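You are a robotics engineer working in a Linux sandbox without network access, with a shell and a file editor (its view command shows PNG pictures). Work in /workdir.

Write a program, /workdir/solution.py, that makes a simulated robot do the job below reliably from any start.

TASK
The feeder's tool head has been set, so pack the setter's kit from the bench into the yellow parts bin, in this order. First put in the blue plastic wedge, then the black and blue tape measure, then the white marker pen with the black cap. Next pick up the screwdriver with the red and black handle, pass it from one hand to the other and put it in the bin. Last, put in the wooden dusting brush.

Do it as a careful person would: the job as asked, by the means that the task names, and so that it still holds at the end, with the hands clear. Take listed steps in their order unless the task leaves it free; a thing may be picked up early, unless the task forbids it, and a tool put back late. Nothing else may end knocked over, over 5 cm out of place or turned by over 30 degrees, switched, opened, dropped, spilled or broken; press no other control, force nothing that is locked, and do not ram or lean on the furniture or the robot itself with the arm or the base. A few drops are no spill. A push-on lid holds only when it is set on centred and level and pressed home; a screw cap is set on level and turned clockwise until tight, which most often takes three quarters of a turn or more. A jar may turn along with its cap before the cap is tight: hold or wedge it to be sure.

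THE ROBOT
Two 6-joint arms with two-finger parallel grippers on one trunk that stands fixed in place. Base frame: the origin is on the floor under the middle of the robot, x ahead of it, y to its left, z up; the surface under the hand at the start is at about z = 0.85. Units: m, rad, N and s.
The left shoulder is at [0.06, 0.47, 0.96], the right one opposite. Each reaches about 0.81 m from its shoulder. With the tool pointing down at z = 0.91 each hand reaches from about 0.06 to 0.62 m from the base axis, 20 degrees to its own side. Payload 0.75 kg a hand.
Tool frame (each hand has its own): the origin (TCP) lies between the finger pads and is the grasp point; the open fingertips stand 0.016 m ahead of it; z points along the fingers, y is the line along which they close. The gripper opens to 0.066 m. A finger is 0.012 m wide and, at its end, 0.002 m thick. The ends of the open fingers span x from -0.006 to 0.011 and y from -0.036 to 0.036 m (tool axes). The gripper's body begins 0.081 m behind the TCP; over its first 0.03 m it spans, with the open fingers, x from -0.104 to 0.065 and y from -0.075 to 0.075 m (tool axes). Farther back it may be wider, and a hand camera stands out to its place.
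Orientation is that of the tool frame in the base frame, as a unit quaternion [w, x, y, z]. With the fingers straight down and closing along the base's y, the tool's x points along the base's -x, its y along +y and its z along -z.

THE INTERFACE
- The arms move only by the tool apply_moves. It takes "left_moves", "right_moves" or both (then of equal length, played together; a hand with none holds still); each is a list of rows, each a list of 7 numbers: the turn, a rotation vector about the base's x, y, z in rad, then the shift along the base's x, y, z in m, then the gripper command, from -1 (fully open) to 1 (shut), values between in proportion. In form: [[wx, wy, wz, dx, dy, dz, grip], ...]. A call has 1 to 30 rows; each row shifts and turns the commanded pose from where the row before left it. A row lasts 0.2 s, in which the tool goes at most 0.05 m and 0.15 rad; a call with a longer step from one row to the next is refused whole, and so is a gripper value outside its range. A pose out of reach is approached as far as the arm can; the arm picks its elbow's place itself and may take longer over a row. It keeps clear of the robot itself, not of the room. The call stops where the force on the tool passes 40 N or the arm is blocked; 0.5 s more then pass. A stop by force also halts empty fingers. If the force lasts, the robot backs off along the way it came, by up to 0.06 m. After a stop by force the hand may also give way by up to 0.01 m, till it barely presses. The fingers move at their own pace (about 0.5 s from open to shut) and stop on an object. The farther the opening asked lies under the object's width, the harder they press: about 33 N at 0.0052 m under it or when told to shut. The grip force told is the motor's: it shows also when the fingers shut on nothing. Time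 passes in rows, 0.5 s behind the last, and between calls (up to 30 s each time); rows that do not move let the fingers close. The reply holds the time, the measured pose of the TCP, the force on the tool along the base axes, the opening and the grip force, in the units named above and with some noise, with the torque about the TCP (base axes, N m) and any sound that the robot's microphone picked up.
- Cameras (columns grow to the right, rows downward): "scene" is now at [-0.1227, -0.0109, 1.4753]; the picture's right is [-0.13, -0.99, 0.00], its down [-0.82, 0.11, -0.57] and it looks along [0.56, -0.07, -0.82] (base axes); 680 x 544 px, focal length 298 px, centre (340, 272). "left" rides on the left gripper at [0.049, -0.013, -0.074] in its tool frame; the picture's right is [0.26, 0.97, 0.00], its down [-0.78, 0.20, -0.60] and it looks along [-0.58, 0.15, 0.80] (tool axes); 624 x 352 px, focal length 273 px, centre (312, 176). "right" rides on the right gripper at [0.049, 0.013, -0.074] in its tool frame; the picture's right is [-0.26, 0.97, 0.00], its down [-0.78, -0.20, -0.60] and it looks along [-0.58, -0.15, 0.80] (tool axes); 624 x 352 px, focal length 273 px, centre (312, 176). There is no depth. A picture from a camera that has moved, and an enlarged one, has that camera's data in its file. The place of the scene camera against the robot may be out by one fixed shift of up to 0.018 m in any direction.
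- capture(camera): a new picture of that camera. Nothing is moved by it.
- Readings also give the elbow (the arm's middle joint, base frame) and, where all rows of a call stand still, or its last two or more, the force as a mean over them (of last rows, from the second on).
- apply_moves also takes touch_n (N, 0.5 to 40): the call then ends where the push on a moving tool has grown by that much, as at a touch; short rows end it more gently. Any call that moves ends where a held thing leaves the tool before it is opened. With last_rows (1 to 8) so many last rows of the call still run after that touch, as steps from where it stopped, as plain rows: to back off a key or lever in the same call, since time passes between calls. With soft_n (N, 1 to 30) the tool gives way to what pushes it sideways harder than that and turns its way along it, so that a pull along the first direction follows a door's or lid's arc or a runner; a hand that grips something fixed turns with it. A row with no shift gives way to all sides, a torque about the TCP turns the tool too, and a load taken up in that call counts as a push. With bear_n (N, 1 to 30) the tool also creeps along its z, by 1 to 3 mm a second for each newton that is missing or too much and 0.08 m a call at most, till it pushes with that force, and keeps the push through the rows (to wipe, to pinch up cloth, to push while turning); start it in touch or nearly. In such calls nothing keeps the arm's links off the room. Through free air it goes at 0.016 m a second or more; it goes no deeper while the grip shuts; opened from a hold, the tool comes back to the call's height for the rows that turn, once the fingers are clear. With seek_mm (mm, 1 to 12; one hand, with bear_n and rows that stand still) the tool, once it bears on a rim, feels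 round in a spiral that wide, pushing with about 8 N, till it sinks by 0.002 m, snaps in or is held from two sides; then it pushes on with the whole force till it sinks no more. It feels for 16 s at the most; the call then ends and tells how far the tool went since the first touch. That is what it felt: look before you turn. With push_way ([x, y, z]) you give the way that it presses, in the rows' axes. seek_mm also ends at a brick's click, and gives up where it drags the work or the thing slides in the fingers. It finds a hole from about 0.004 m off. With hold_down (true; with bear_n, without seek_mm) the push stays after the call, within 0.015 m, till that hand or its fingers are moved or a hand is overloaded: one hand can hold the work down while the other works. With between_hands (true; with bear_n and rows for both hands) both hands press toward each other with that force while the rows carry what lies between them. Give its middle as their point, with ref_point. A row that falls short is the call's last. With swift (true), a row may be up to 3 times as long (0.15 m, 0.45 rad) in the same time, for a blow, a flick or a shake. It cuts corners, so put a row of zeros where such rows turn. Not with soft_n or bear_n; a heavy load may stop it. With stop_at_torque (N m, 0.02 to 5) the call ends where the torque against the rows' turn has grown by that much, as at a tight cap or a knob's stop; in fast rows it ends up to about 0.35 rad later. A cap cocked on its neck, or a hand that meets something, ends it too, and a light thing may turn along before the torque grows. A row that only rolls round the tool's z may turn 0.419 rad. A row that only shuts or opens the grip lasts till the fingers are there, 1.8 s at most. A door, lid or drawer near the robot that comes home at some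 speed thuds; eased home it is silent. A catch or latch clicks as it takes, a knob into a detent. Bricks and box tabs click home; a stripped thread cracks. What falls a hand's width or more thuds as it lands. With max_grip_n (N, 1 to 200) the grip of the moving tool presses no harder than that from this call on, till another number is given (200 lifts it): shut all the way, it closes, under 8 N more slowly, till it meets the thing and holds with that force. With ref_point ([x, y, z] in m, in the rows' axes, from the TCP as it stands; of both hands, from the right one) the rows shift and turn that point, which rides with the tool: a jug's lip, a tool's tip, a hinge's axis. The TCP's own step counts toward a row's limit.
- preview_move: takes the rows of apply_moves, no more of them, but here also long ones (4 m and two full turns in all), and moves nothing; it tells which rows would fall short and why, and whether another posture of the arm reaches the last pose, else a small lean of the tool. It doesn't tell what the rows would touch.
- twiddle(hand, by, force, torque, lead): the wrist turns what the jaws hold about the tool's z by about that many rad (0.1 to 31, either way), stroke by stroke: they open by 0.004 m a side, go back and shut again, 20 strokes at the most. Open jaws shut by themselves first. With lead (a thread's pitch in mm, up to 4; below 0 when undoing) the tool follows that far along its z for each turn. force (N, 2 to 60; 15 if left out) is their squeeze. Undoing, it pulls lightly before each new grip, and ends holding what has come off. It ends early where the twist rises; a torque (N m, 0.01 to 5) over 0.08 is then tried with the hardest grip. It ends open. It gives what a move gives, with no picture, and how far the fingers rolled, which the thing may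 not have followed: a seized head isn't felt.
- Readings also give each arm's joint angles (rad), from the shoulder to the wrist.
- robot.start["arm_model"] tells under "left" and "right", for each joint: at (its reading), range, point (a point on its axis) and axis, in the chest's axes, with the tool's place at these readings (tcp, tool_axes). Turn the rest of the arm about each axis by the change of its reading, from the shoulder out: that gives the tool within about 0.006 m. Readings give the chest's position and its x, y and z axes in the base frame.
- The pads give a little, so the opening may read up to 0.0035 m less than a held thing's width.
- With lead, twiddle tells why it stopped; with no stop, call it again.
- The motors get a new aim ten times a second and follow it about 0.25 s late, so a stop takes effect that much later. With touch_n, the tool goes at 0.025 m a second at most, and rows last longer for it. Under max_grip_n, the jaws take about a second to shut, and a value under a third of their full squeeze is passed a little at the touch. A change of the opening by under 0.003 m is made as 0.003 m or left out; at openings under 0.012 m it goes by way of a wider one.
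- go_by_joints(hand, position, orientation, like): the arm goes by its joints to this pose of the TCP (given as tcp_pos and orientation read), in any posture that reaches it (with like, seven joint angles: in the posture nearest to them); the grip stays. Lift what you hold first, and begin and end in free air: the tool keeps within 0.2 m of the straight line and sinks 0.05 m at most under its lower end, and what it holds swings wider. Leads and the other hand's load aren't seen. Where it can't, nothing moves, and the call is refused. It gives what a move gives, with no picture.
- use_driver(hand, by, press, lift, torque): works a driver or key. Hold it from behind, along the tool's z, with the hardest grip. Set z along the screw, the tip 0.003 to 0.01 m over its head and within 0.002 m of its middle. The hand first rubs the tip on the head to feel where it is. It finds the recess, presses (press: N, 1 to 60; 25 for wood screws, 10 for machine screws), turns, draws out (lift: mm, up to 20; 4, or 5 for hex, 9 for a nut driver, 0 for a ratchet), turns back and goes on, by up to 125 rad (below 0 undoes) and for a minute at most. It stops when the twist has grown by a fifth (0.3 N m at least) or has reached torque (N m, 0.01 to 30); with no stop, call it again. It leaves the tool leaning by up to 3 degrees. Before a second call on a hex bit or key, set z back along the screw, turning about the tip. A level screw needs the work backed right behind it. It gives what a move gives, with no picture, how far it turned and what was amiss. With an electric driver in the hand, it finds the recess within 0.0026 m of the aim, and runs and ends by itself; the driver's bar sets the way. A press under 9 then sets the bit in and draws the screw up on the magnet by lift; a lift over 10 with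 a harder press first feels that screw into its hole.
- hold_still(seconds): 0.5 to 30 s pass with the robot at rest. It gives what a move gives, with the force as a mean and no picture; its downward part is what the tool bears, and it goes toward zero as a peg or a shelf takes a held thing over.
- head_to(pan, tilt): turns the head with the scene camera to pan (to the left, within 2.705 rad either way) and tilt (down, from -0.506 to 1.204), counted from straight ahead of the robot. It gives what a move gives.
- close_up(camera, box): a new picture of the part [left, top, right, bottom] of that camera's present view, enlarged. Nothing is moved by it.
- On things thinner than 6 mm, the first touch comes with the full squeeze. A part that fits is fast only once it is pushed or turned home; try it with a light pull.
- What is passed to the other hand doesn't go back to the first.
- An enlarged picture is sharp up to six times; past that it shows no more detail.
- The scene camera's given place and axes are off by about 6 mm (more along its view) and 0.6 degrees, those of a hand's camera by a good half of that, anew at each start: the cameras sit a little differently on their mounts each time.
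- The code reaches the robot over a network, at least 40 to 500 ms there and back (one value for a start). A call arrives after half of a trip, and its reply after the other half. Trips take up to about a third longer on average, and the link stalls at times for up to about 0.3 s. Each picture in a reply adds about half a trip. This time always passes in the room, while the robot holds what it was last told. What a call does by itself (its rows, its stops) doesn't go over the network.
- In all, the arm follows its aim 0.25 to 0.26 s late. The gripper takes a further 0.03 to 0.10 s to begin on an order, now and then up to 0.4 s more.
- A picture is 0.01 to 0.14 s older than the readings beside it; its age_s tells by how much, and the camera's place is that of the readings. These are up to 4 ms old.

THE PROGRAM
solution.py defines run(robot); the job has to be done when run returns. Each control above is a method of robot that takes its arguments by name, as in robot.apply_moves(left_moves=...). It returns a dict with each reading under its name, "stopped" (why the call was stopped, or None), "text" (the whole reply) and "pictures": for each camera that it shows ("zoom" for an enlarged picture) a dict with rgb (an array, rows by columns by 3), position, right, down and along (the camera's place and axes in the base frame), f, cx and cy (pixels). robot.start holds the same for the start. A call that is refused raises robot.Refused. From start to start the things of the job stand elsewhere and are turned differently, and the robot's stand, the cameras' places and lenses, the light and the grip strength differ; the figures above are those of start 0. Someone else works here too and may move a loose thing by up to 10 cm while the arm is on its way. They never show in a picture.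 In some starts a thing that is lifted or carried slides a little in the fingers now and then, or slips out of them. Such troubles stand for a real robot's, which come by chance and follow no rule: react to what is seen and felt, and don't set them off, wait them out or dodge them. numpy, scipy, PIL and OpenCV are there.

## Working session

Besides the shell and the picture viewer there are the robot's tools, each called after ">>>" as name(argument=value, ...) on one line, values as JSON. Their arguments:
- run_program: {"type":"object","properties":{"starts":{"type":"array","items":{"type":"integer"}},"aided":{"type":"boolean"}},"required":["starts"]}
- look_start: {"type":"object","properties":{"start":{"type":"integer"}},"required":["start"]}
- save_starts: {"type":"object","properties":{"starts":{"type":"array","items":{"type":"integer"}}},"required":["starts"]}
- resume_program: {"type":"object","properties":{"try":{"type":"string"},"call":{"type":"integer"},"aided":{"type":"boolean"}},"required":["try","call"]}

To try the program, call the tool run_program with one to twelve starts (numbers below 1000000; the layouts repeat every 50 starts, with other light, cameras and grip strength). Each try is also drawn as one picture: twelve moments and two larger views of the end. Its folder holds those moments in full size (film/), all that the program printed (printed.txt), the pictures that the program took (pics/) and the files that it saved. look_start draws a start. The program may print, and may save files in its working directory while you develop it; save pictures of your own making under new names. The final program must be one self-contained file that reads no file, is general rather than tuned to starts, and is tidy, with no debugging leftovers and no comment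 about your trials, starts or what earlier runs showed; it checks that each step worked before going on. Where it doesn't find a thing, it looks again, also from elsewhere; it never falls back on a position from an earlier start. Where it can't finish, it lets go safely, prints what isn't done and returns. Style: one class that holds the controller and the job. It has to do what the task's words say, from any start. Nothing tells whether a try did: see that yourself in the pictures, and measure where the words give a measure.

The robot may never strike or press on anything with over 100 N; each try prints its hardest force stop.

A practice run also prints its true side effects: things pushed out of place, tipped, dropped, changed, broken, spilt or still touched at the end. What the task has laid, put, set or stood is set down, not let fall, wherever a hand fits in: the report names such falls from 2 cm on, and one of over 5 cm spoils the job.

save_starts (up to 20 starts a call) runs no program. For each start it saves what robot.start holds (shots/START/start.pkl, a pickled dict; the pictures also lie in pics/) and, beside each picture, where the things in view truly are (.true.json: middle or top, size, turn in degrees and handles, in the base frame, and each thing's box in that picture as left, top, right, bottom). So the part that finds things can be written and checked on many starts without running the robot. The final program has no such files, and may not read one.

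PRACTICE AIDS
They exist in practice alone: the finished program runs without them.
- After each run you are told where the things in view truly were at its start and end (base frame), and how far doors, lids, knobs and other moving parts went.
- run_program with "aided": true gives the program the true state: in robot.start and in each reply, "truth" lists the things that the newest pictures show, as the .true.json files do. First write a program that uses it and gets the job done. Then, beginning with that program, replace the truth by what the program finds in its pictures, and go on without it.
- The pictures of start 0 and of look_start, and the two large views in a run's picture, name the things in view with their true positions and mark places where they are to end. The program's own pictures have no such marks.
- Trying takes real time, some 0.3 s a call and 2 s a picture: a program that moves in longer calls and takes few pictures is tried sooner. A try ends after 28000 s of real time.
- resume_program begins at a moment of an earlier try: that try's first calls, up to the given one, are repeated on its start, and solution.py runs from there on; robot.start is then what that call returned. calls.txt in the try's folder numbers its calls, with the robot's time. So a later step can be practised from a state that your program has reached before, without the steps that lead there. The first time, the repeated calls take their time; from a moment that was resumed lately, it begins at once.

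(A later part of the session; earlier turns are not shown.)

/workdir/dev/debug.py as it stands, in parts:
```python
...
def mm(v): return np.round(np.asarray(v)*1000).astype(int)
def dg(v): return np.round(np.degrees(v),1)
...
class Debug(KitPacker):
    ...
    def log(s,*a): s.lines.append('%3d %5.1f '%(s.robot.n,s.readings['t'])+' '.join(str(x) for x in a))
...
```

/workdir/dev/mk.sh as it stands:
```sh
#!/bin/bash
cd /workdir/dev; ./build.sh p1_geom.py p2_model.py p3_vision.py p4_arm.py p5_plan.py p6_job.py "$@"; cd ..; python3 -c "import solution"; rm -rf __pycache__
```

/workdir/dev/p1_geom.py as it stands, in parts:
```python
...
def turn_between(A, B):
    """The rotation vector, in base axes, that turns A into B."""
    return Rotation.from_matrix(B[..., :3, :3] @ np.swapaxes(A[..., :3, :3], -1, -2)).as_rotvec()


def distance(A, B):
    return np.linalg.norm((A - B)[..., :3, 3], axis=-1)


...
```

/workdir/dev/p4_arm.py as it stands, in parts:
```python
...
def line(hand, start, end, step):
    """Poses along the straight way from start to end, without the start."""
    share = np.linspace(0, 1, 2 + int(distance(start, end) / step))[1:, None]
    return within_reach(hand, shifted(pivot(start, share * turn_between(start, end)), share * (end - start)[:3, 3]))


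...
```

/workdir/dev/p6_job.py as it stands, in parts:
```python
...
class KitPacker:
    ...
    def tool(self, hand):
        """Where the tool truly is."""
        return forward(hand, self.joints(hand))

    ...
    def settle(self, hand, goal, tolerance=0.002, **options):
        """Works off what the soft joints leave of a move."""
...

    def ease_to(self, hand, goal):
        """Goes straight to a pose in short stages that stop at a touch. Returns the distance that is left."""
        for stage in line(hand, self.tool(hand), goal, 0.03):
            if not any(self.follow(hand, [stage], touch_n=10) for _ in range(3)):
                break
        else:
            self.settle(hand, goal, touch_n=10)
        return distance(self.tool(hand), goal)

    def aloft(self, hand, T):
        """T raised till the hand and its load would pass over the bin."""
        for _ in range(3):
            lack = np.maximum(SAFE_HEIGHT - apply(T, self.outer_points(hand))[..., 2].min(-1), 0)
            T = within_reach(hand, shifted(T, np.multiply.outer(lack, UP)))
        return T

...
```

```bash
cd /workdir/dev; sed -n 330,640p p6_job.py; cat debug.py
```

```text
        held, view = self.held[hand], self.hand_view(hand)
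        view.hidden, best = view.blind, None
        spread = [0.008, 0.0015, 0.006, 0.03, 0.15, 0.02]
        for slide, swing in ((0, 0), (0.015, 0), (-0.015, 0), (0, 0.25), (0, -0.25), (0, 0.6), (0, -0.6)):
            guess = pose([slide, 0, 0], [0, swing, 0]) @ held.hold
            seen = judge(view, held.name, fit(view, SHAPES[held.name], guess, spread, (30, 20, 14, 9, 7, 6), np.eye(4)))
            if best is None or seen.quality > best.quality + 0.05:
                best = seen
            if best.quality > 0.8:
                break
        if best.quality > 0.5:
            held.hold = best.pose
        held.view, held.seen = view, best
        return True

    # ------------------------------------------------------------ planning

    def pit(self, name, width, margin=0.006):
        """What the planning of a placing needs to know of the bin and its contents."""
        B, rest = self.poses["bin"], resting_poses(name)[0]
        contents = [(other, B @ T) for other, T in self.packed.items() if other in ("wedge", "tape")]
        return Record(pose=B, heights=np.maximum(relief([("bin", B)], margin), relief(contents, 0.002)),
                      gap=width + 0.008, attitude=np.eye(4), lowest=apply(rest, [HOLDS[name].point])[0, 2] + 0.004,
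                      aside=0.25 * (name in ("wedge", "tape")), lengthwise=0.03 * (name == "wedge"))

    def plan_taking(self, hand, spans):
        """The hold on the screwdriver's handle, within one of these spans, that lets a hand set it down best."""
        pit = self.pit("screwdriver", 0.034)

        def cost(along, pitch, flip, *place):
            hold = handle_hold(along, pitch, flip)
            return placing(hand, "screwdriver", hold, pit, *place)[1] + 0.01 * pitch ** 2

        plans = [minimise(cost, [span, (-0.6, 0.6), (-1, 1)] + PLACE_RANGES, self.rng) for span in spans]
        return min(plans, key=lambda plan: plan[1])[0][:3]

    def plan_grasp(self, hand, name, to_pass):
        """The grasp that suits the thing's place on the bench and, unless it is to be passed on, the bin."""
        P, spec = self.poses[name], HOLDS[name]
        width = width_between_fingers(name, grasp_poses(name, P, *np.zeros((4, 1)))[1][0])
        gap, pit = min(width + 0.028, FULL_GAP), self.pit(name, width)
        heights = relief([(other, T) for other, T in self.poses.items() if other != name], 0.008)
        middle = 0.0
        if to_pass:
            taken = self.plan_taking(OTHER[hand], [(-0.086, -0.012)])[0]
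            middle = (-0.082 if taken > -0.052 else taken + 0.04) - spec.point[0]

        def cost(along, pitch, roll, flip, *place):
            G, hold = grasp_poses(name, P, middle + along, pitch, roll, flip)
            total = grasp_cost(hand, heights, gap, G, pitch, roll) + 0.003 * (along / spec.leeway) ** 2
            return total + placing(hand, name, hold, pit, *place)[1] if place else total

        ranges = [(-spec.leeway, spec.leeway), (-0.7, 0.7), (-0.45, 0.45), (-1, 1)] + PLACE_RANGES * (not to_pass)
        best, total = minimise(cost, ranges, self.rng)
        G, hold = (poses[0] for poses in grasp_poses(name, P, middle + best[:1], *best[1:4, None]))
        return Record(hand=hand, cost=total, on_thing=inverse(P) @ G, hold=hold, gap=gap, width=width, planned_for=P,
                      possible=grasp_cost(hand, heights, gap, G, 0, 0) < 0.05, best=best)

    def plan_placing(self, hand, margin, near=None):
        """The tool's pose for setting its load down in the bin; near is an earlier plan to stay close to."""
        held = self.held[hand]
        pit = self.pit(held.name, self.gap(hand) + 0.002, margin)
        ranges = PLACE_RANGES if near is None else near.best[:, None] + np.outer([0.012, 0.012, 0.15, 0.2, 0.15], [-1, 1])
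        hold = held.hold
        if HOLDS[held.name].round:
            hold = hold @ about(0, -np.arctan2(hold[1, 2], hold[1, 1]) + np.pi * (hold[0, 0] > 0))
        best, cost = minimise(lambda *place: placing(hand, held.name, hold, pit, *place)[1], ranges, self.rng)
        return Record(best=best, cost=cost, goal=placing(hand, held.name, hold, pit, *best[:, None])[0][0], gap=pit.gap)

    def plan_pass(self, giver):
        """Where the hands meet: the giver's pose, the taker's, and the hold that the taker gets."""
        taker, hold = OTHER[giver], self.held[giver].hold
        gripped = inverse(hold)[0, 3]
        spans = [(low, high) for low, high in ((-0.086, gripped - 0.036), (gripped + 0.036, -0.01)) if low < high]
        new_hold = handle_hold(*self.plan_taking(taker, spans))
        rolls = np.radians(np.arange(0, 361, 10))
        room = room_between_hands(hold, new_hold, rolls)
        heights, bin_frame = relief(self.poses.items(), 0.03), inverse(self.poses["bin"])

        def meeting(x, y, z, yaw, slope, roll, between):
            S = pose(np.stack([x, y, z], -1)) @ about(2, yaw) @ about(1, slope) @ pose([0.05, 0, 0]) @ about(0, roll)
            return {giver: S @ inverse(hold), taker: S @ about(0, between) @ inverse(new_hold)}

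        def cost(x, y, z, yaw, slope, roll, between):
            poses = meeting(x, y, z, yaw, slope, roll, between)
            total = 3 * np.maximum(0.018 - np.interp(between, rolls, room), 0) + 0.02 * slope ** 2 + 0.1 * z
            for hand, T in poses.items():
                total += strain(hand, T) + strain(hand, backed(T, 0.14)) + 0.02 * np.maximum(0.3 - joint_room(hand, T), 0)
                total += 3 * np.maximum(0.04 - headroom(heights, T, BODY_CLOUD), 0)
                total += 0.1 * np.maximum(0.5 + T[..., 1, 2] * np.sign(SHOULDER[hand][1]), 0)
            total += 3 * np.maximum(0.04 - headroom(heights, poses[giver] @ hold, CLOUDS["screwdriver"]), 0)
            over_bin = (BIN_INSIDE + 0.05 - np.abs(apply(bin_frame, np.stack([x, y, z], -1))[:, :2])).min(-1)
            return total + 0.2 * np.maximum(over_bin, 0)

        ranges = [(0.3, 0.6), (-0.3, 0.3), (0.95, 1.2), (-3.2, 3.2), (-0.5, 0.5), (-3.2, 3.2), (0, 2 * np.pi)]
        best, total = minimise(cost, ranges, self.rng)
        poses = meeting(*best)
        return Record(giver=poses[giver], on_thing=inverse(poses[giver] @ hold) @ poses[taker], cost=total, best=best)

    # ------------------------------------------------------------ handling

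    def choose_grasp(self, name):
        """The best grasp of either hand, or None."""
        hands = sorted(OTHER, key=lambda hand: np.linalg.norm(self.poses[name][:3, 3] - SHOULDER[hand]))
        plans = []
        for hand in hands:
            if np.linalg.norm(self.poses[name][:3, 3] - SHOULDER[hand]) < 0.78:
                plan = self.plan_grasp(hand, name, to_pass=name == "screwdriver" and hand != self.taker)
                if plan.possible:
                    plans.append(plan)
                    if name == "screwdriver" or plan.cost < 0.06:
                        break
        return min(plans, key=lambda plan: plan.cost, default=None)

    def approach(self, name, plan):
        """Comes down over a thing with two looks at it. False if it isn't where the plan needs it."""
        hand = plan.hand
        top = apply(self.poses[name], CLOUDS[name])[:, 2].max()
        for height, back in ((0.1, 0.035), (0.04, 0.0)):
            G = self.poses[name] @ plan.on_thing
            T = within_reach(hand, shifted(G, back * unit(G[:3, 0] * [1, 1, 0]) + (top + height - G[2, 3]) * UP))
            if back:
                room = headroom(relief(self.poses.items(), 0.015), T, hand_cloud(FULL_GAP))
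                self.travel(hand, within_reach(hand, shifted(T, max(0.025 - room, 0) * UP)))
            else:
                self.follow(hand, [within_reach(hand, shifted(T, max(self.tool(hand)[2, 3] - T[2, 3], 0) * UP))])
                self.open_to(hand, plan.gap)
                self.ease_to(hand, T)
            view = self.hand_view(hand)
            self.take_stock(view, name)
            if not self.locate(view, name):
                del self.poses[name]
                return False
            if distance(self.poses[name], plan.planned_for) > 0.02 or angle_between(self.poses[name], plan.planned_for) > 0.2:
                return False
        return True

    def pick(self, name):
        """Picks a thing up from the bench. Returns the hand that has it, or None."""
        if name not in self.poses and not self.find(name):
            raise RuntimeError(f"the {KIT[name]} is nowhere to be seen")
        plan = self.choose_grasp(name)
        if plan is None:
            raise RuntimeError(f"neither hand can get at the {KIT[name]}")
        hand = plan.hand
        self.park(OTHER[hand])
        if hand not in self.practised:
            self.view_bin(hand, 3)
        self.open_to(hand, FULL_GAP)
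        if not self.approach(name, plan):
            return None
        G = self.poses[name] @ plan.on_thing
        self.settle(hand, within_reach(hand, shifted(G, (self.tool(hand) - G)[2, 3] * UP)))
        if self.ease_to(hand, G) < 0.008:
            missed = (inverse(G) @ self.tool(hand))[:3, 3] * [1, 0, 1]
            self.open_to(hand, 0)
            if abs(self.gap(hand) - plan.width) < 0.009:
                self.held[hand] = Record(name=name, hold=shifted(plan.hold, -missed))
                del self.poses[name]
                self.rise(hand)
                return hand if self.check_hold(hand) else None
            self.open_to(hand, plan.gap)
        self.rise(hand)
        return None

    def pass_on(self, giver):
        """Passes the screwdriver to the other hand. Returns that hand, or None."""
        taker, held = OTHER[giver], self.held[giver]
        self.park(taker)
        if taker not in self.practised:
            self.view_bin(taker, 3)
            self.park(taker)
        self.open_to(taker, FULL_GAP)
        for _ in range(3):
            plan, planned_hold = self.plan_pass(giver), held.hold
            if not self.travel(giver, plan.giver):
                return None
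            self.settle(giver, plan.giver, 0.005)
            if not self.check_hold(giver):
                return None
            if distance(held.hold, planned_hold) > 0.012 or angle_between(held.hold, planned_hold) > 0.2:
                continue
            goal = self.tool(giver) @ held.hold @ plan.on_thing
            self.travel(taker, backed(goal, 0.14))
            self.follow(taker, [backed(goal, 0.05)])
            self.settle(taker, backed(goal, 0.05))
            goal = self.sight_offer(taker) @ plan.on_thing
            self.settle(taker, backed(goal, 0.04))
            if self.holding(giver) and self.ease_to(taker, goal) < 0.008:
                self.open_to(taker, 0)
                if 0.02 < self.gap(taker) < 0.04:
                    self.held[taker], self.taker = Record(name=held.name, hold=inverse(plan.on_thing)), taker
                    self.held[giver] = None
                    self.open_to(giver, FULL_GAP)
                    self.follow(giver, line(giver, self.tool(giver), backed(self.tool(giver), 0.14), 0.02))
                    self.park(giver)
                    return taker if self.check_hold(taker) else None
                self.open_to(taker, FULL_GAP)
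            self.follow(taker, line(taker, self.tool(taker), backed(goal, 0.14), 0.02))
            self.park(taker)
            if not self.holding(giver):
                return None
        raise RuntimeError("the screwdriver can't be passed to the other hand")

    def sight_offer(self, taker):
        """Where the taker's camera sees the thing that the other hand holds out."""
        giver = OTHER[taker]
        held, view = self.held[giver], self.hand_view(taker)
        guess = self.tool(giver) @ held.hold
        view.camera, view.hidden = self.camera(view, self.errors), view.blind
        seen = sight(view, held.name, guess, [0.005, 0.005, 0.005, 0.03, 0.03, 0.03])
        held.offer = seen
        return seen.pose if seen.quality > 0.45 else guess

    def watch_bin(self, hand):
        """Checks, with the load over it, that the bin still stands where it did."""
        B = self.poses["bin"]
        if self.locate(self.scene_view(apply(pose(B[:3, 3]), block((-0.17, 0.17), (-0.2, 0.2), [0]))), "bin"):
            self.confirm(self.held[hand].view, "bin")
            return True
        return self.confirm(self.held[hand].view, "bin")

    def put_in(self, hand):
        """Sets a hand's load down in the bin. False if the load was lost on the way."""
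        held = self.held[hand]
        for attempt in range(5):
            margin = 0.006 + 0.001 * attempt
            plan = self.plan_placing(hand, margin)
            if not self.travel(hand, self.aloft(hand, plan.goal)) or not self.check_hold(hand):
                return False
            if not self.watch_bin(hand):
                self.park(hand)
                if not self.holding(hand):
                    return False
                if not self.locate(self.scene_view(), "bin"):
                    raise RuntimeError("the bin is nowhere to be seen")
                continue
            final = self.plan_placing(hand, margin, near=plan)
            over = self.aloft(hand, final.goal)
            if final.cost > plan.cost + 0.012 or distance(over, self.tool(hand)) > 0.05:
                continue
            self.follow(hand, [over])
            self.settle(hand, over)
            short = self.ease_to(hand, final.goal)
            if not self.holding(hand):
                return False
            if short < 0.015:
                self.let_go(hand, final.gap)
                return True
            self.rise(hand)
            if not self.check_hold(hand):
                return False
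        raise RuntimeError(f"the {KIT[held.name]} doesn't go into the bin")

    def let_go(self, hand, gap):
        """Opens the fingers just enough, notes where the load has come to lie, and draws the hand out."""
        held, B = self.held[hand], self.poses["bin"]
        P = self.tool(hand) @ held.hold
        lying = pose([*P[:2, 3], BIN_FLOOR - BENCH], heading(P) * UP) @ resting_poses(held.name)[0]
        self.open_to(hand, gap)
        self.held[hand], self.packed[held.name] = None, inverse(B) @ lying
        self.rise(hand)

    def recover(self):
        """After a step that failed: forgets lost loads and lifts the hands clear."""
        for hand in OTHER:
            if self.held[hand] and not self.holding(hand):
                self.held[hand] = None
                self.open_to(hand, FULL_GAP)

    def pack(self, name):
        for _ in range(8):
            hand = next((hand for hand in OTHER if self.held[hand]), None) or self.pick(name)
            if hand and name == "screwdriver" and hand != self.taker:
                hand = self.pass_on(hand)
            if hand and self.put_in(hand):
                self.view_bin(hand, 1)
                return
            self.recover()
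        raise RuntimeError(f"the {KIT[name]} keeps getting away")

    def run(self):
        try:
            for hand in OTHER:
                self.park(hand)
            self.readings = self.robot.head_to(pan=0.0, tilt=0.85)
            self.scene = self.scene_view()
            if not self.discover(self.scene, "bin", BENCH_TILES) and not self.find("bin"):
                raise RuntimeError("the bin is nowhere to be seen")
            self.survey(["wedge", "brush", "screwdriver", "marker", "tape"])
            for name in KIT:
                self.pack(name)
        except (RuntimeError, self.robot.Refused) as trouble:
            print(f"Stopped: {trouble}. Not packed:", ", ".join(KIT[name] for name in KIT if name not in self.packed))
        for hand in OTHER:
            self.park(hand)


def run(robot):
    KitPacker(robot).run()
from p6_job import *
#---8<---

import pickle, time, traceback
np.set_printoptions(precision=3, suppress=True, linewidth=200)
SHORT={'pile wedge':'wedge','parts bin':'bin','tape measure':'tape','marker pen':'marker','cross screwdriver':'screwdriver','dusting brush':'brush'}
def mm(v): return np.round(np.asarray(v)*1000).astype(int)
def dg(v): return np.round(np.degrees(v),1)
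class Spy:
    def __init__(s,robot): s.r=robot; s.start=robot.start; s.Refused=robot.Refused; s.truth={}; s.n=0; s.pics=[]; s.log=None
    def __getattr__(s,k):
        f=getattr(s.r,k)
        def g(**kw):
            o=f(**kw); s.n+=1
            t=o.get('truth')
            if t and o.get('pictures'):
                t=t['things'] if isinstance(t,dict) else t
                s.truth.update({SHORT[x['name']]:x for x in t if x['name'] in SHORT})
            if o.get('pictures'): s.pic=list(o['pictures'].values())[0]
            if o.get('stopped'): s.log('   stop:',o['stopped'][:90])
            for l in o.get('text','').splitlines():
                if any(w in l for w in('sound','heard','short','thud')): s.log('   text:',l[:150])
            return o
        return g
_sight,_fit,_judge=sight,fit,judge
class Debug(KitPacker):
    def __init__(s,robot):
        s.lines=[]; s.views=[]; robot.log=s.log
        super().__init__(robot)
        global judge
        def judge(view,name,seen):
            seen=_judge(view,name,seen)
            if hasattr(view,'rec'): view.rec['seen'].append((name,view.camera.copy(),seen.guess,seen.pose,seen.quality,seen.shown,np.packbits(view.hidden>0)))
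            return seen
    def log(s,*a): s.lines.append('%3d %5.1f '%(s.robot.n,s.readings['t'])+' '.join(str(x) for x in a))
    def keep(s,v,tag):
        p=dict(s.robot.pic); p['rgb']=cv2.imencode('.jpg',np.ascontiguousarray(p['rgb'][...,::-1]),[1,97,cv2.IMWRITE_JPEG_SAMPLING_FACTOR,cv2.IMWRITE_JPEG_SAMPLING_FACTOR_444])[1]
        v.rec=dict(pic=p,tag=tag,n=s.robot.n,seen=[],truth=dict(s.robot.truth),camera=s.camera(v,s.errors),mount=s.mounts.get(v.source),gap={h:s.gap(h) for h in OTHER},poses=dict(s.poses),packed=dict(s.packed),held={h:(x.name,x.hold) for h,x in s.held.items() if x},tools={h:s.tool(h) for h in OTHER},blind=np.packbits(v.blind>0))
        s.views.append(v.rec); s.log('view',len(s.views)-1,tag); return v
    def hand_view(s,h): return s.keep(super().hand_view(h),h)
    def scene_view(s,points=None): return s.keep(super().scene_view(points),'scene')
    def err(s,n):
        t=s.robot.truth.get(n)
        if not t or n not in s.poses: return ''
        return 'err %s %.1f'%(mm(s.poses[n][:2,3]-t['centre'][:2]),(np.degrees(heading(s.poses[n]))-t['yaw']+90)%180-90)
    def fuse(s,view,name,seen):
        ok=super().fuse(view,name,seen)
        s.log('  fuse',name,'q%.2f sh%.2f chi%.0f'%(seen.quality,seen.shown,seen.surprise),'' if ok else 'REJECT',s.err(name)); return ok
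    def discover(s,view,name,places):
        ok=super().discover(view,name,places); s.log('  discover',name,ok); return ok
    def plan_grasp(s,h,n,to_pass):
        p=super().plan_grasp(h,n,to_pass); s.log('PLAN grasp',h,n,'c%d'%mm(p.cost),p.possible,mm(p.best[:1]),dg(p.best[1:3]),mm(p.best[4:6]),dg(p.best[6:])); return p
    def plan_placing(s,h,m,near=None):
        p=super().plan_placing(h,m,near); s.log('PLAN place',h,'c%d'%mm(p.cost),mm(p.best[:2]),dg(p.best[2:]),'z',mm(p.goal[2,3]),'tilt',dg(np.arccos(-p.goal[2,2]))); return p
    def plan_pass(s,g):
        p=super().plan_pass(g); s.log('PLAN pass c%d'%mm(p.cost),p.best[:3],dg(p.best[3:]),'giver at',mm(inverse(s.held[g].hold)[0,3]),'taker at',mm(p.on_thing[0,3])); return p
    def ease_to(s,h,goal):
        d=super().ease_to(h,goal); s.log('ease',h,mm((s.tool(h)-goal)[:3,3]),dg(turn_between(goal,s.tool(h))),'F',s.readings[h+'_force']); return d
    def open_to(s,h,g):
        super().open_to(h,g)
        if g<FULL_GAP: s.log('grip',h,mm(g),'->',round(s.gap(h)*1000,1),s.readings[h+'_finger_force'])
    def check_hold(s,h):
        b=s.held[h].hold if s.held[h] else None; ok=super().check_hold(h)
        if ok:
            x=s.held[h]; D=x.seen.pose@inverse(b); s.log('hold',x.name,'q%.2f'%x.seen.quality,'moved',mm(D[:3,3]),dg(turn_between(b,x.seen.pose)),'gap',round(s.gap(h)*1000,1))
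        else: s.log('LOST',h)
        return ok
    def sight_offer(s,t):
        P=super().sight_offer(t); o=s.held[OTHER[t]].offer; s.log('offer q%.2f'%o.quality,mm((o.pose-o.guess)[:3,3]),dg(turn_between(o.guess,o.pose))); return P
    def travel(s,h,goal):
        ok=super().travel(h,goal)
        if not ok or distance(s.tool(h),goal)>.025: s.log('TRAVEL',h,ok,mm((s.tool(h)-goal)[:3,3]))
        return ok
    def let_go(s,h,gap):
        x=s.held[h]; P=s.tool(h)@x.hold
        s.log('RELEASE',x.name,'lowest',mm(apply(P,CLOUDS[x.name])[:,2].min()-BIN_FLOOR),'point',mm(apply(P,[HOLDS[x.name].point])[0,2]-s.pit(x.name,0).lowest))
        super().let_go(h,gap)
    def pick(s,n): s.log('PICK',n); return super().pick(n)
    def find(s,n): s.log('FIND',n); return super().find(n)
    def recover(s): s.log('RECOVER'); return super().recover()
def run(robot):
    d=Debug(Spy(robot)); t0=time.process_time()
    try: d.run()
    except Exception: d.log(traceback.format_exc()); print(traceback.format_exc()[-600:])
    d.log('errors',dg(d.errors[:12]),mm(d.errors[12:15]),'mount',d.mount_match,'cpu',time.process_time()-t0)
    open('log.txt','w').write('\n'.join(d.lines)+'\n'); pickle.dump(d.views,open('log.pkl','wb'))
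    print('packed',len(d.packed),'recover',sum('RECOVER' in l for l in d.lines),'cpu %d'%(time.process_time()-t0))
```

```bash
cd /workdir/dev; python3 - <<'E'
s=open('p6_job.py').read()
old=s[s.index('    def ease_to('):s.index('    def aloft(')]
new='''    def ease_to(self, hand, goal):
        """Goes straight to a pose in short stages, and stops where the tool is held back. Returns what is left."""
        for stage in line(hand, self.tool(hand), goal, 0.015):
            self.follow(hand, [stage])
            if distance(self.tool(hand), stage) > 0.014:
                break
        else:
            self.settle(hand, goal)
        return distance(self.tool(hand), goal)

'''
s=s.replace(old,new)
open('p6_job.py','w').write(s)
s=open('debug.py').read()
s=s.replace('''    def ease_to(s,h,goal):
        d=super().ease_to(h,goal);''','''    easing=False
    def follow(s,h,path,**o):
        ok=super().follow(h,path,**o)
        if s.easing: s.log('      stage z',mm(path[-1][2,3]),mm((s.tool(h)-path[-1])[:3,3]),dg(turn_between(path[-1],s.tool(h))),'F',s.readings[h+'_force'])
        return ok
    def ease_to(s,h,goal):
        s.easing=True; d=super().ease_to(h,goal); s.easing=False;''')
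open('debug.py','w').write(s)
E
./mk.sh debug.py
```

```text
(no output)
```

>>> run_program(starts=[1], aided=true)

```text
start 1: the program ran to its end; ended at 415 s after 266 calls; force stops 1, the hardest at 40 N; side effects: screwdriver is still touched; pile wedge was let fall 2 cm into its place; picture: runs/011_start1/film.png
truly, at the start (base frame, m): pile wedge middle [0.502, 0.203, 0.861], turned 148.0 degrees; parts bin middle [0.372, -0.045, 0.912], turned -114.0 degrees; tape measure middle [0.462, -0.229, 0.883], turned 69.0 degrees; marker pen middle [0.382, 0.424, 0.859], turned -127.0 degrees; cross screwdriver middle [0.383, -0.373, 0.865], turned 23.0 degrees; dusting brush middle [0.51, 0.315, 0.873], turned 161.0 degrees; pile ticket middle [0.53, -0.4, 0.85], its own corners [[0.495, -0.335, 0.85], [0.489, -0.461, 0.85], [0.565, -0.465, 0.85], [0.571, -0.339, 0.851]], 100% lying open; ticket pad middle [0.55, -0.57, 0.855], turned -86.0 degrees; pile ticket middle [0.53, -0.25, 0.85], its own corners [[0.49, -0.188, 0.85], [0.494, -0.315, 0.85], [0.57, -0.312, 0.851], [0.566, -0.185, 0.85]], 100% lying open
truly, at the end (base frame, m): pile wedge middle [0.343, -0.037, 0.865], turned 157.0 degrees; parts bin middle [0.365, -0.057, 0.912], turned -111.0 degrees; tape measure middle [0.45, -0.059, 0.887], turned -133.0 degrees; marker pen middle [0.333, -0.079, 0.862], turned -23.0 degrees; cross screwdriver middle [0.242, 0.465, 1.181], turned -175.0 degrees; dusting brush middle [0.51, 0.315, 0.873], turned 161.0 degrees; pile ticket middle [0.53, -0.4, 0.85], its own corners [[0.495, -0.335, 0.85], [0.489, -0.461, 0.85], [0.565, -0.465, 0.85], [0.571, -0.339, 0.851]], 100% lying open
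Stopped: the screwdriver doesn't go into the bin. Not packed: screwdriver, dusting brush
packed 3 recover 1 cpu 34
```

```bash
cd /workdir; sed -n 18,400p runs/011_start1/log.txt | cut -c1-150 | head -230
```

```text
  6   5.6   fuse tape q1.00 sh1.00 chi0  err [10  7] 1.4
  6   5.6   discover tape True
  6   5.6 PICK wedge
  6   5.6 PLAN grasp left wedge c52 True [8] [ 9.4 -0.2] [ -7 -32] [-90.  -12.2   0.6]
  9  24.4 view 3 left
  9  24.4   fuse bin q1.00 sh0.55 chi1  err [7 4] -0.2
  9  24.4   discover bin True
 11  28.1 view 4 left
 11  28.1   fuse bin q0.98 sh0.65 chi1  err [5 4] -0.1
 11  28.1   fuse wedge q0.97 sh0.59 chi0  err [5 5] 0.2
 11  28.1   fuse tape q0.78 sh0.82 chi0  err [3 4] 1.5
 13  32.8 view 5 left
 13  32.8   fuse bin q0.98 sh0.47 chi5  err [2 5] 0.1
 13  32.8   fuse screwdriver q0.95 sh0.99 chi0  err [-1  5] 0.1
 16  38.2 view 6 left
 16  38.2   fuse brush q0.93 sh0.65 chi0  err [-1  4] -0.3
 16  38.2   fuse wedge q0.97 sh1.00 chi0  err [0 4] 0.6
 18  41.4 grip left 66 -> 66.1 0.0
 19  42.5       stage z 963 [ 3 -1  5] [-0.4 -0.7  0.1] F [2.4, -2.8, 6.9]
 20  43.6       stage z 950 [1 0 0] [-0.1 -0.2  0.3] F [3.6, -1.6, 6.9]
 21  44.8       stage z 937 [ 0  1 -2] [0.1 0.1 0.1] F [-1.4, 1.8, 4.0]
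 22  45.9       stage z 924 [-1  1  1] [-0.  0.  0.] F [3.2, -1.8, 6.1]
 23  46.9       stage z 912 [1 0 0] [ 0.1  0.1 -0.1] F [3.3, -1.3, 6.0]
 23  46.9 ease left [1 0 0] [ 0.1  0.1 -0.1] F [3.3, -1.3, 6.0]
 24  46.9 view 7 left
 24  46.9   fuse brush q0.91 sh0.47 chi0  err [-1  4] -0.2
 24  46.9   fuse wedge q0.98 sh0.95 chi0  err [0 4] 0.6
 25  48.5       stage z 898 [ 0 -1  0] [-0.1  0.3  0.1] F [3.4, -1.7, 6.0]
 26  49.6       stage z 883 [ 1 -1  0] [ 0.1  0.1 -0.1] F [3.0, -1.1, 5.9]
 27  50.6       stage z 868 [-1 -1  1] [-0.1 -0.  -0.4] F [2.5, -2.1, 5.9]
 27  50.6 ease left [-1 -1  1] [-0.1 -0.  -0.4] F [2.5, -2.1, 5.9]
 29  53.7 grip left 0 -> 37.1 28.0
 31  55.5 view 8 left
 31  55.5 hold wedge q0.99 moved [ 0  0 -1] [ 0.2 -0.5 -0.2] gap 37.1
 31  55.5 PLAN place left c50 [ -8 -31] [-89.  -12.3   1.2] z 895 tilt 3.5
 33  59.3 view 9 left
 33  59.3 hold wedge q0.99 moved [0 0 0] [ 0.2  0.  -0. ] gap 37.1
 34  59.3 view 10 scene
 34  59.3   fuse bin q0.90 sh0.82 chi0  err [2 4] 0.1
 34  59.3 PLAN place left c47 [  4 -27] [-92.3  -7.7   6.4] z 888 tilt 6.1
 37  64.3       stage z 1030 [ 2 -1 -5] [ 0.5  0.3 -0. ] F [8.2, -16.4, 9.0]
 38  65.3       stage z 1016 [  1   0 -13] [ 1.3  0.7 -0.1] F [15.1, -28.7, 9.0]
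 39  66.4       stage z 1001 [ 1  1 -3] [ 0.1  0.2 -0. ] F [16.6, -29.7, 7.4]
 40  67.5       stage z 987 [1 1 1] [-0.2  0.  -0. ] F [16.4, -29.6, 6.9]
 41  68.5       stage z 973 [0 1 5] [-0.2 -0.3 -0. ] F [10.9, -18.0, 3.7]
 42  69.6       stage z 959 [0 0 8] [-0.8 -0.6  0.2] F [9.1, -16.6, 4.6]
 43  70.6       stage z 945 [ 0 -1 13] [-1.1 -0.6 -0.2] F [1.8, -4.9, 6.4]
 44  71.7       stage z 931 [-1  0 -1] [-0.1  0.1  0.1] F [0.0, -0.5, 4.5]
 45  72.7       stage z 917 [0 0 0] [ 0.  -0.1  0.2] F [1.7, -2.6, 4.8]
 46  73.8       stage z 903 [ 1 -1  6] [-0.2 -0.4 -0.2] F [8.2, -16.3, 18.7]
 47  74.9       stage z 888 [ 3 -3 21] [-1.4 -1.1  0.1] F [5.5, -14.4, 33.7]
 47  74.9 ease left [ 3 -3 21] [-1.4 -1.1  0.1] F [5.5, -14.4, 33.7]
 49  76.5 view 11 left
 49  76.5 hold wedge q0.82 moved [0 0 0] [ 0.1  0.2 -0.1] gap 37.1
 49  76.5 PLAN place left c53 [  5 -29] [-90.2 -11.9   0.7] z 896 tilt 2.7
 51  78.7 view 12 left
 51  78.7 hold wedge q0.99 moved [0 0 0] [ 0.  -0.2  0. ] gap 37.1
 52  78.7 view 13 scene
 52  78.7   fuse bin q0.90 sh0.78 chi1  err [1 4] 0.1
 52  78.7 PLAN place left c52 [ -7 -29] [-90.  -12.9   1. ] z 896 tilt 3.9
 55  83.6       stage z 1037 [0 2 4] [-0.4 -0.2 -0. ] F [14.5, -27.1, 9.6]
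 56  84.7       stage z 1023 [0 2 5] [-0.4 -0.1  0.1] F [15.5, -25.7, 9.8]
 57  85.7       stage z 1009 [1 2 8] [-0.7 -0.7  0.2] F [9.5, -15.6, 7.8]
 58  86.8       stage z 995 [-1  2 11] [-0.9 -0.5 -0. ] F [3.0, -5.2, 7.6]
 59  88.0       stage z 981 [ 0 -1 -4] [-0.   0.1 -0.2] F [-5.0, 10.6, -2.2]
 60  89.0       stage z 967 [0 0 1] [-0.2  0.  -0.1] F [2.7, -3.3, 5.4]
 61  90.1       stage z 952 [-1  1  1] [-0.  -0.1  0. ] F [4.4, -4.9, 6.2]
 62  91.2       stage z 938 [-2 -1 -1] [ 0.2 -0.   0. ] F [-0.1, 2.4, 2.3]
 63  92.2       stage z 924 [-2 -2  0] [ 0.1 -0.1  0.1] F [2.3, -3.8, 5.4]
 64  93.3       stage z 910 [-1 -1  0] [-0.2  0.1 -0.3] F [2.8, -5.2, 6.1]
 65  94.3       stage z 896 [0 0 6] [-0.3 -0.3 -0.1] F [-6.0, 6.6, 8.6]
 66  95.3       stage z 896 [ 1 -1  6] [-0.3 -0.4  0.7] F [0.8, -4.2, 16.3]
 67  96.4       stage z 896 [ 3 -1  6] [-0.8 -0.9 -0. ] F [9.9, -20.5, 23.5]
 68  97.5       stage z 896 [4 1 6] [-0.5 -0.8 -1.1] F [13.8, -21.6, 26.6]
 68  97.5 ease left [4 1 6] [-2.  -2.4 -0.4] F [13.8, -21.6, 26.6]
 68  97.5 RELEASE wedge lowest 11 point 28
 69  99.1 grip left 47 -> 47.2 0.0
 73 104.7 view 14 left
 73 104.7   fuse bin q1.00 sh0.55 chi1  err [ 3 -1] 0.1
 73 104.7   fuse tape q0.76 sh0.44 chi1  err [1 3] 2.0
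 73 104.7 PICK tape
 73 104.7 PLAN grasp right tape c21 True [0] [19.  -0.7] [26 64] [-169.2   -3.9  -14.7]
 74 110.3 TRAVEL left True [ 3  8 24]
 77 115.2 view 15 right
 77 115.2   fuse bin q0.86 sh0.77 chi2  err [ 2 -1] -0.0
 77 115.2   fuse brush q0.96 sh1.00 chi1  err [-2  3] -0.4
 77 115.2   fuse tape q0.98 sh0.90 chi1  err [-1  1] 2.3
 79 118.3 view 16 right
 79 118.3   fuse bin q0.93 sh0.73 chi1  err [ 0 -2] -0.0
 79 118.3   fuse brush q1.00 sh0.91 chi1  err [-2  2] -0.5
 81 122.9 view 17 right
 81 122.9   fuse bin q1.00 sh0.68 chi1  err [ 0 -2] -0.0
 81 122.9   fuse brush q0.97 sh0.49 chi1  err [-2  3] -0.4
 81 122.9   fuse screwdriver q0.84 sh0.45 chi0  err [-4  4] -0.1
 84 128.0 view 18 right
 84 128.0   fuse tape q0.62 sh0.93 chi854 REJECT err [-1  1] 2.4
 84 128.0   fuse tape q0.62 sh0.93 chi0  err [ 0 -4] 1.6
 84 128.0   discover tape True
 84 128.0 RECOVER
 84 128.0 PICK tape
 84 128.0 PLAN grasp right tape c20 True [0] [18.3  0. ] [27 63] [189.1  -2.  -14.5]
 86 131.9    stop: stopped in row 27 (right hand): the force on the tool passed its limit at 40 N (the readin
 88 139.8 view 19 right
 88 139.8   fuse screwdriver q0.80 sh1.00 chi0  err [-5  4] 0.1
 88 139.8   fuse tape q0.86 sh0.93 chi6  err [-5 -3] 5.7
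 90 143.1 grip right 62 -> 61.9 0.1
 91 144.1       stage z 995 [0 0 0] [ 0.1 -0.   0.1] F [21.7, 17.4, 5.9]
 92 145.1       stage z 983 [-1  0 -1] [0.1 0.  0.2] F [20.8, 16.9, 3.1]
 93 146.2       stage z 970 [-1  0  3] [ 0.3 -0.2  0.2] F [18.9, 13.3, 4.0]
 94 147.3       stage z 957 [-1 -1  3] [ 0.3 -0.4 -0.2] F [15.8, 12.0, 4.1]
 95 148.3       stage z 957 [-1 -1  3] [ 0.2 -0.3 -0. ] F [5.5, 4.6, 2.9]
 96 149.4       stage z 957 [ 1 -1  2] [ 0.2 -0.4  0.1] F [9.6, 7.7, 5.3]
 97 150.4       stage z 957 [1 0 1] [ 0.1  0.  -0.2] F [5.2, 4.0, 3.6]
 97 150.4 ease right [1 0 1] [ 0.8 -1.1 -0.3] F [5.2, 4.0, 3.6]
 98 150.4 view 20 right
 98 150.4   fuse screwdriver q0.83 sh1.00 chi1  err [-5  2] 0.0
 98 150.4   fuse tape q0.75 sh0.68 chi11  err [-5 -2] 4.0
101 154.2       stage z 944 [1 1 5] [ 0.2 -0.5 -0.1] F [2.6, 1.7, 5.2]
102 155.3       stage z 931 [-1 -1 -1] [-0.1 -0.1  0.1] F [2.7, 2.1, 5.2]
103 156.4       stage z 919 [-1  1  1] [0.1 0.2 0.2] F [1.9, 1.9, 4.7]
104 157.5       stage z 906 [0 1 0] [0.  0.1 0.2] F [2.4, 1.9, 5.2]
105 158.6       stage z 893 [-1  1  1] [ 0.  -0.1 -0. ] F [3.3, 3.2, 6.3]
105 158.6 ease right [-1  1  1] [ 0.  -0.1 -0. ] F [3.3, 3.2, 6.3]
107 161.7 grip right 0 -> 32.0 27.6
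109 163.6 view 21 right
109 163.6 hold tape q0.72 moved [2 1 3] [ 0.1 -0.1  0.5] gap 32.0
109 163.6 PLAN place right c18 [-26  69] [-7.8 -0.1 19.1] z 904 tilt 26.0
111 170.5 view 22 right
111 170.5 hold tape q0.82 moved [0 0 0] [ 0.2 -0.3  0.1] gap 32.0
112 170.5 view 23 scene
112 170.5   fuse bin q0.89 sh0.95 chi14  err [-1 -2] -0.0
112 170.5 PLAN place right c17 [-28  68] [-16.4  -0.1  16. ] z 903 tilt 23.5
117 177.6       stage z 1041 [-1 -1  0] [ 0.   0.1 -0.1] F [20.5, 29.0, 7.5]
118 178.7       stage z 1027 [0 0 1] [ 0. -0. -0.] F [19.4, 27.5, 5.9]
119 179.7       stage z 1013 [0 0 0] [-0.1  0.   0. ] F [18.8, 26.4, 5.0]
120 180.8       stage z 1000 [ 0 -1 -1] [-0.2 -0.2  0. ] F [17.9, 25.2, 3.1]
121 181.8       stage z 986 [ 0 -2  1] [ 0.2 -0.2  0.3] F [16.3, 25.0, 1.8]
122 182.9       stage z 972 [-2 -1  6] [ 0.5 -0.2 -0.2] F [14.3, 20.3, 0.6]
123 184.0       stage z 958 [-2 -1  8] [ 0.7 -0.5 -0.1] F [9.2, 12.9, 2.2]
124 185.1       stage z 945 [-1 -1 11] [ 0.9 -0.6  0. ] F [3.1, 5.8, 3.7]
125 186.1       stage z 931 [2 1 3] [ 0.  -0.3  0.1] F [0.2, 0.8, 4.3]
126 187.1       stage z 917 [ 0 -1  1] [ 0.3  0.  -0.3] F [0.8, 3.5, 3.4]
127 188.2       stage z 903 [1 0 0] [ 0.1 -0.   0.2] F [1.1, 3.2, 4.1]
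127 188.2 ease right [1 0 0] [ 0.1 -0.   0.2] F [1.1, 3.2, 4.1]
127 188.2 RELEASE tape lowest 0 point 2
128 189.6 grip right 42 -> 42.1 0.3
132 194.7 view 24 right
132 194.7   fuse bin q0.84 sh0.77 chi3  err [-3 -5] -2.0
132 194.7   fuse brush q1.00 sh0.99 chi4  err [-3  2] -0.5
132 194.7 PICK marker
132 194.7 PLAN grasp left marker c22 True [4] [-2.1 -0.2] [-17 -26] [-92.9   0.5  -1.4]
136 203.9 view 25 left
136 203.9   fuse brush q0.81 sh0.54 chi1  err [-2  2] -0.5
136 203.9   fuse marker q0.86 sh1.00 chi1  err [-1  1] -0.0
138 207.4 grip left 46 -> 46.1 0.1
139 208.5       stage z 953 [ 4 -1  4] [-0.1 -0.7 -0.2] F [2.1, -1.7, 7.4]
140 209.5       stage z 938 [0 0 1] [-0.1  0.2 -0.1] F [2.2, -0.6, 6.9]
141 210.5       stage z 924 [ 0  0 -1] [-0.  -0.1  0.3] F [2.4, 0.6, 6.4]
142 211.7       stage z 909 [1 0 0] [0.1 0.1 0.2] F [0.7, -0.6, 6.3]
142 211.7 ease left [1 0 0] [0.1 0.1 0.2] F [0.7, -0.6, 6.3]
143 211.7 view 26 left
143 211.7   fuse marker q0.84 sh0.84 chi0  err [-1  1] -0.0
144 213.3       stage z 896 [-1  0  1] [-0.   0.  -0.4] F [2.5, -1.7, 6.7]
145 214.3       stage z 882 [0 0 0] [ 0.1 -0.4 -0.1] F [2.7, 0.3, 6.3]
146 215.4       stage z 868 [1 0 0] [0.2 0.2 0.2] F [2.5, -1.3, 6.8]
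146 215.4 ease left [1 0 0] [0.2 0.2 0.2] F [2.5, -1.3, 6.8]
148 218.5 grip left 0 -> 15.7 27.5
150 220.3 view 27 left
150 220.3 hold marker q0.87 moved [ 2  0 -2] [-0.1  0.9  0.4] gap 15.7
150 220.3 PLAN place left c24 [ 15 -31] [85.2 -3.3 -0.3] z 894 tilt 4.5
153 231.0 view 28 left
153 231.0 hold marker q0.89 moved [-3  0  6] [-0.1 -4.   0.1] gap 15.7
154 231.0 view 29 scene
154 231.0   fuse bin q0.90 sh0.70 chi39 REJECT err [-2 -5] -2.0
154 231.0   fuse bin q0.90 sh0.70 chi39 REJECT err [-2 -5] -2.0
154 231.0   fuse bin q0.90 sh0.70 chi0  err [0 2] -0.5
154 231.0   discover bin True
154 231.0 PLAN place left c12 [ 27 -23] [82.   3.4 -7.8] z 888 tilt 7.6
159 239.5       stage z 1028 [ 0  0 -6] [0.4 0.3 0.1] F [1.4, -3.6, -5.2]
160 240.5       stage z 1014 [-1  1 11] [-0.8 -0.2 -0.1] F [-7.4, 12.7, -9.3]
161 241.7       stage z 1000 [ 0  2 16] [-1.4 -1.   0.2] F [4.5, -5.8, 7.6]
161 241.7 ease left [  1   1 127] [-10.3  -5.7   1.3] F [4.5, -5.8, 7.6]
163 242.8 view 30 left
163 242.8 hold marker q0.89 moved [-2  1  3] [-0.3 -2.   0.4] gap 15.7
163 242.8 PLAN place left c14 [ 21 -13] [89.3 -1.5 -3.2] z 894 tilt 8.9
165 245.0 view 31 left
165 245.0 hold marker q0.90 moved [ 1 -1 -2] [ 0.3  1.4 -0.2] gap 15.7
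166 245.0 view 32 scene
166 245.0   fuse bin q0.88 sh0.73 chi0  err [0 2] -0.5
166 245.0 PLAN place left c16 [ 20 -18] [88.1 -0.6 -1.2] z 894 tilt 6.4
169 250.1       stage z 1035 [-1  0  2] [-0.4 -0.3 -0.1] F [16.4, -29.2, 10.6]
170 251.3       stage z 1021 [-2  2 15] [-1.3 -0.8 -0.2] F [-3.1, 6.6, -2.4]
170 251.3 ease left [ -3   2 142] [-12.3  -7.5  -0.9] F [-3.1, 6.6, -2.4]
172 252.4 view 33 left
172 252.4 hold marker q0.90 moved [ 0  0 -1] [ 0.   0.3 -0.1] gap 15.7
172 252.4 PLAN place left c17 [ 18 -32] [87.5  1.1 -1. ] z 894 tilt 4.4
174 254.4 view 34 left
174 254.4 hold marker q0.90 moved [0 0 0] [-0.  -0.1  0. ] gap 15.7
175 254.4 view 35 scene
175 254.4   fuse bin q0.89 sh0.71 chi0  err [0 2] -0.5
175 254.4 PLAN place left c16 [ 20 -26] [87.3 -1.  -1.3] z 894 tilt 6.7
179 260.3       stage z 1033 [0 0 2] [-0.1 -0.1 -0. ] F [3.5, -5.1, 5.2]
180 261.3       stage z 1019 [0 1 1] [ 0.  -0.  -0.3] F [-4.4, 6.2, -0.7]
181 262.4       stage z 1005 [0 1 5] [-0.4 -0.3  0.1] F [2.6, -4.8, 7.7]
182 263.4       stage z 991 [ 0  1 -2] [ 0.  -0.1  0. ] F [4.5, -5.0, 7.1]
183 264.4       stage z 977 [ 0  0 -5] [0.6 0.3 0. ] F [-13.2, 26.4, -8.4]
184 265.5       stage z 963 [ 1 -2  6] [-0.6 -0.3 -0.1] F [-0.4, 1.4, 4.0]
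185 266.7       stage z 950 [ 0 -1 -4] [0.3 0.4 0.2] F [-3.7, 7.3, 0.7]
186 267.8       stage z 936 [0 0 3] [-0.1 -0.4  0. ] F [3.6, -4.7, 7.3]
187 268.8       stage z 922 [-1  1  0] [-0.  -0.1 -0. ] F [3.1, -7.2, 7.2]
188 269.8       stage z 908 [-2  0 -5] [ 0.5  0.5 -0. ] F [-16.5, 28.9, -4.6]
189 270.9       stage z 894 [-2 -1  7] [-0.5 -0.1 -0.3] F [-14.8, 25.3, 1.4]
190 271.9       stage z 894 [ 0 -4  7] [-1.1 -0.2 -0.2] F [8.9, -19.3, 17.1]
191 273.0       stage z 894 [ 0 -4  6] [-1.3 -0.4  0.7] F [11.6, -27.2, 18.6]
192 274.0       stage z 894 [ 0 -2  6] [-0.6 -0.1  0.1] F [11.5, -25.7, 22.3]
192 274.0 ease left [ 0 -2  6] [-3.6 -0.8  0.2] F [11.5, -25.7, 22.3]
192 274.0 RELEASE marker lowest 20 point 22
193 274.0    text: left hand out of reach, approached as far as the arm can: row 1 (row 1: the arm can't take that pose from this posture; short by 0.
193 275.9 grip left 26 -> 25.6 0.0
196 279.2    text: left hand out of reach, approached as far as the arm can: row 13 (row 13: the arm is stretched; short by 0.003 m and 0.052 rad)
196 282.7 TRAVEL left True [  1 -24 -13]
197 282.7 view 36 left
197 282.7   fuse bin q0.98 sh0.47 chi2  err [-1 -3] 1.4
197 282.7   fuse screwdriver q0.86 sh0.93 chi3  err [-5  3] 0.2
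197 282.7 PICK screwdriver
197 282.7 PLAN grasp right screwdriver c0 True [0] [0.2 0. ] [] []
201 292.8 view 37 right
201 292.8   fuse screwdriver q0.91 sh1.00 chi9  err [-7  1] -0.3
203 295.8 grip right 62 -> 61.9 0.0
204 296.8       stage z 969 [4 1 5] [ 0.1 -0.6  0. ] F [0.2, 1.7, 7.0]
```

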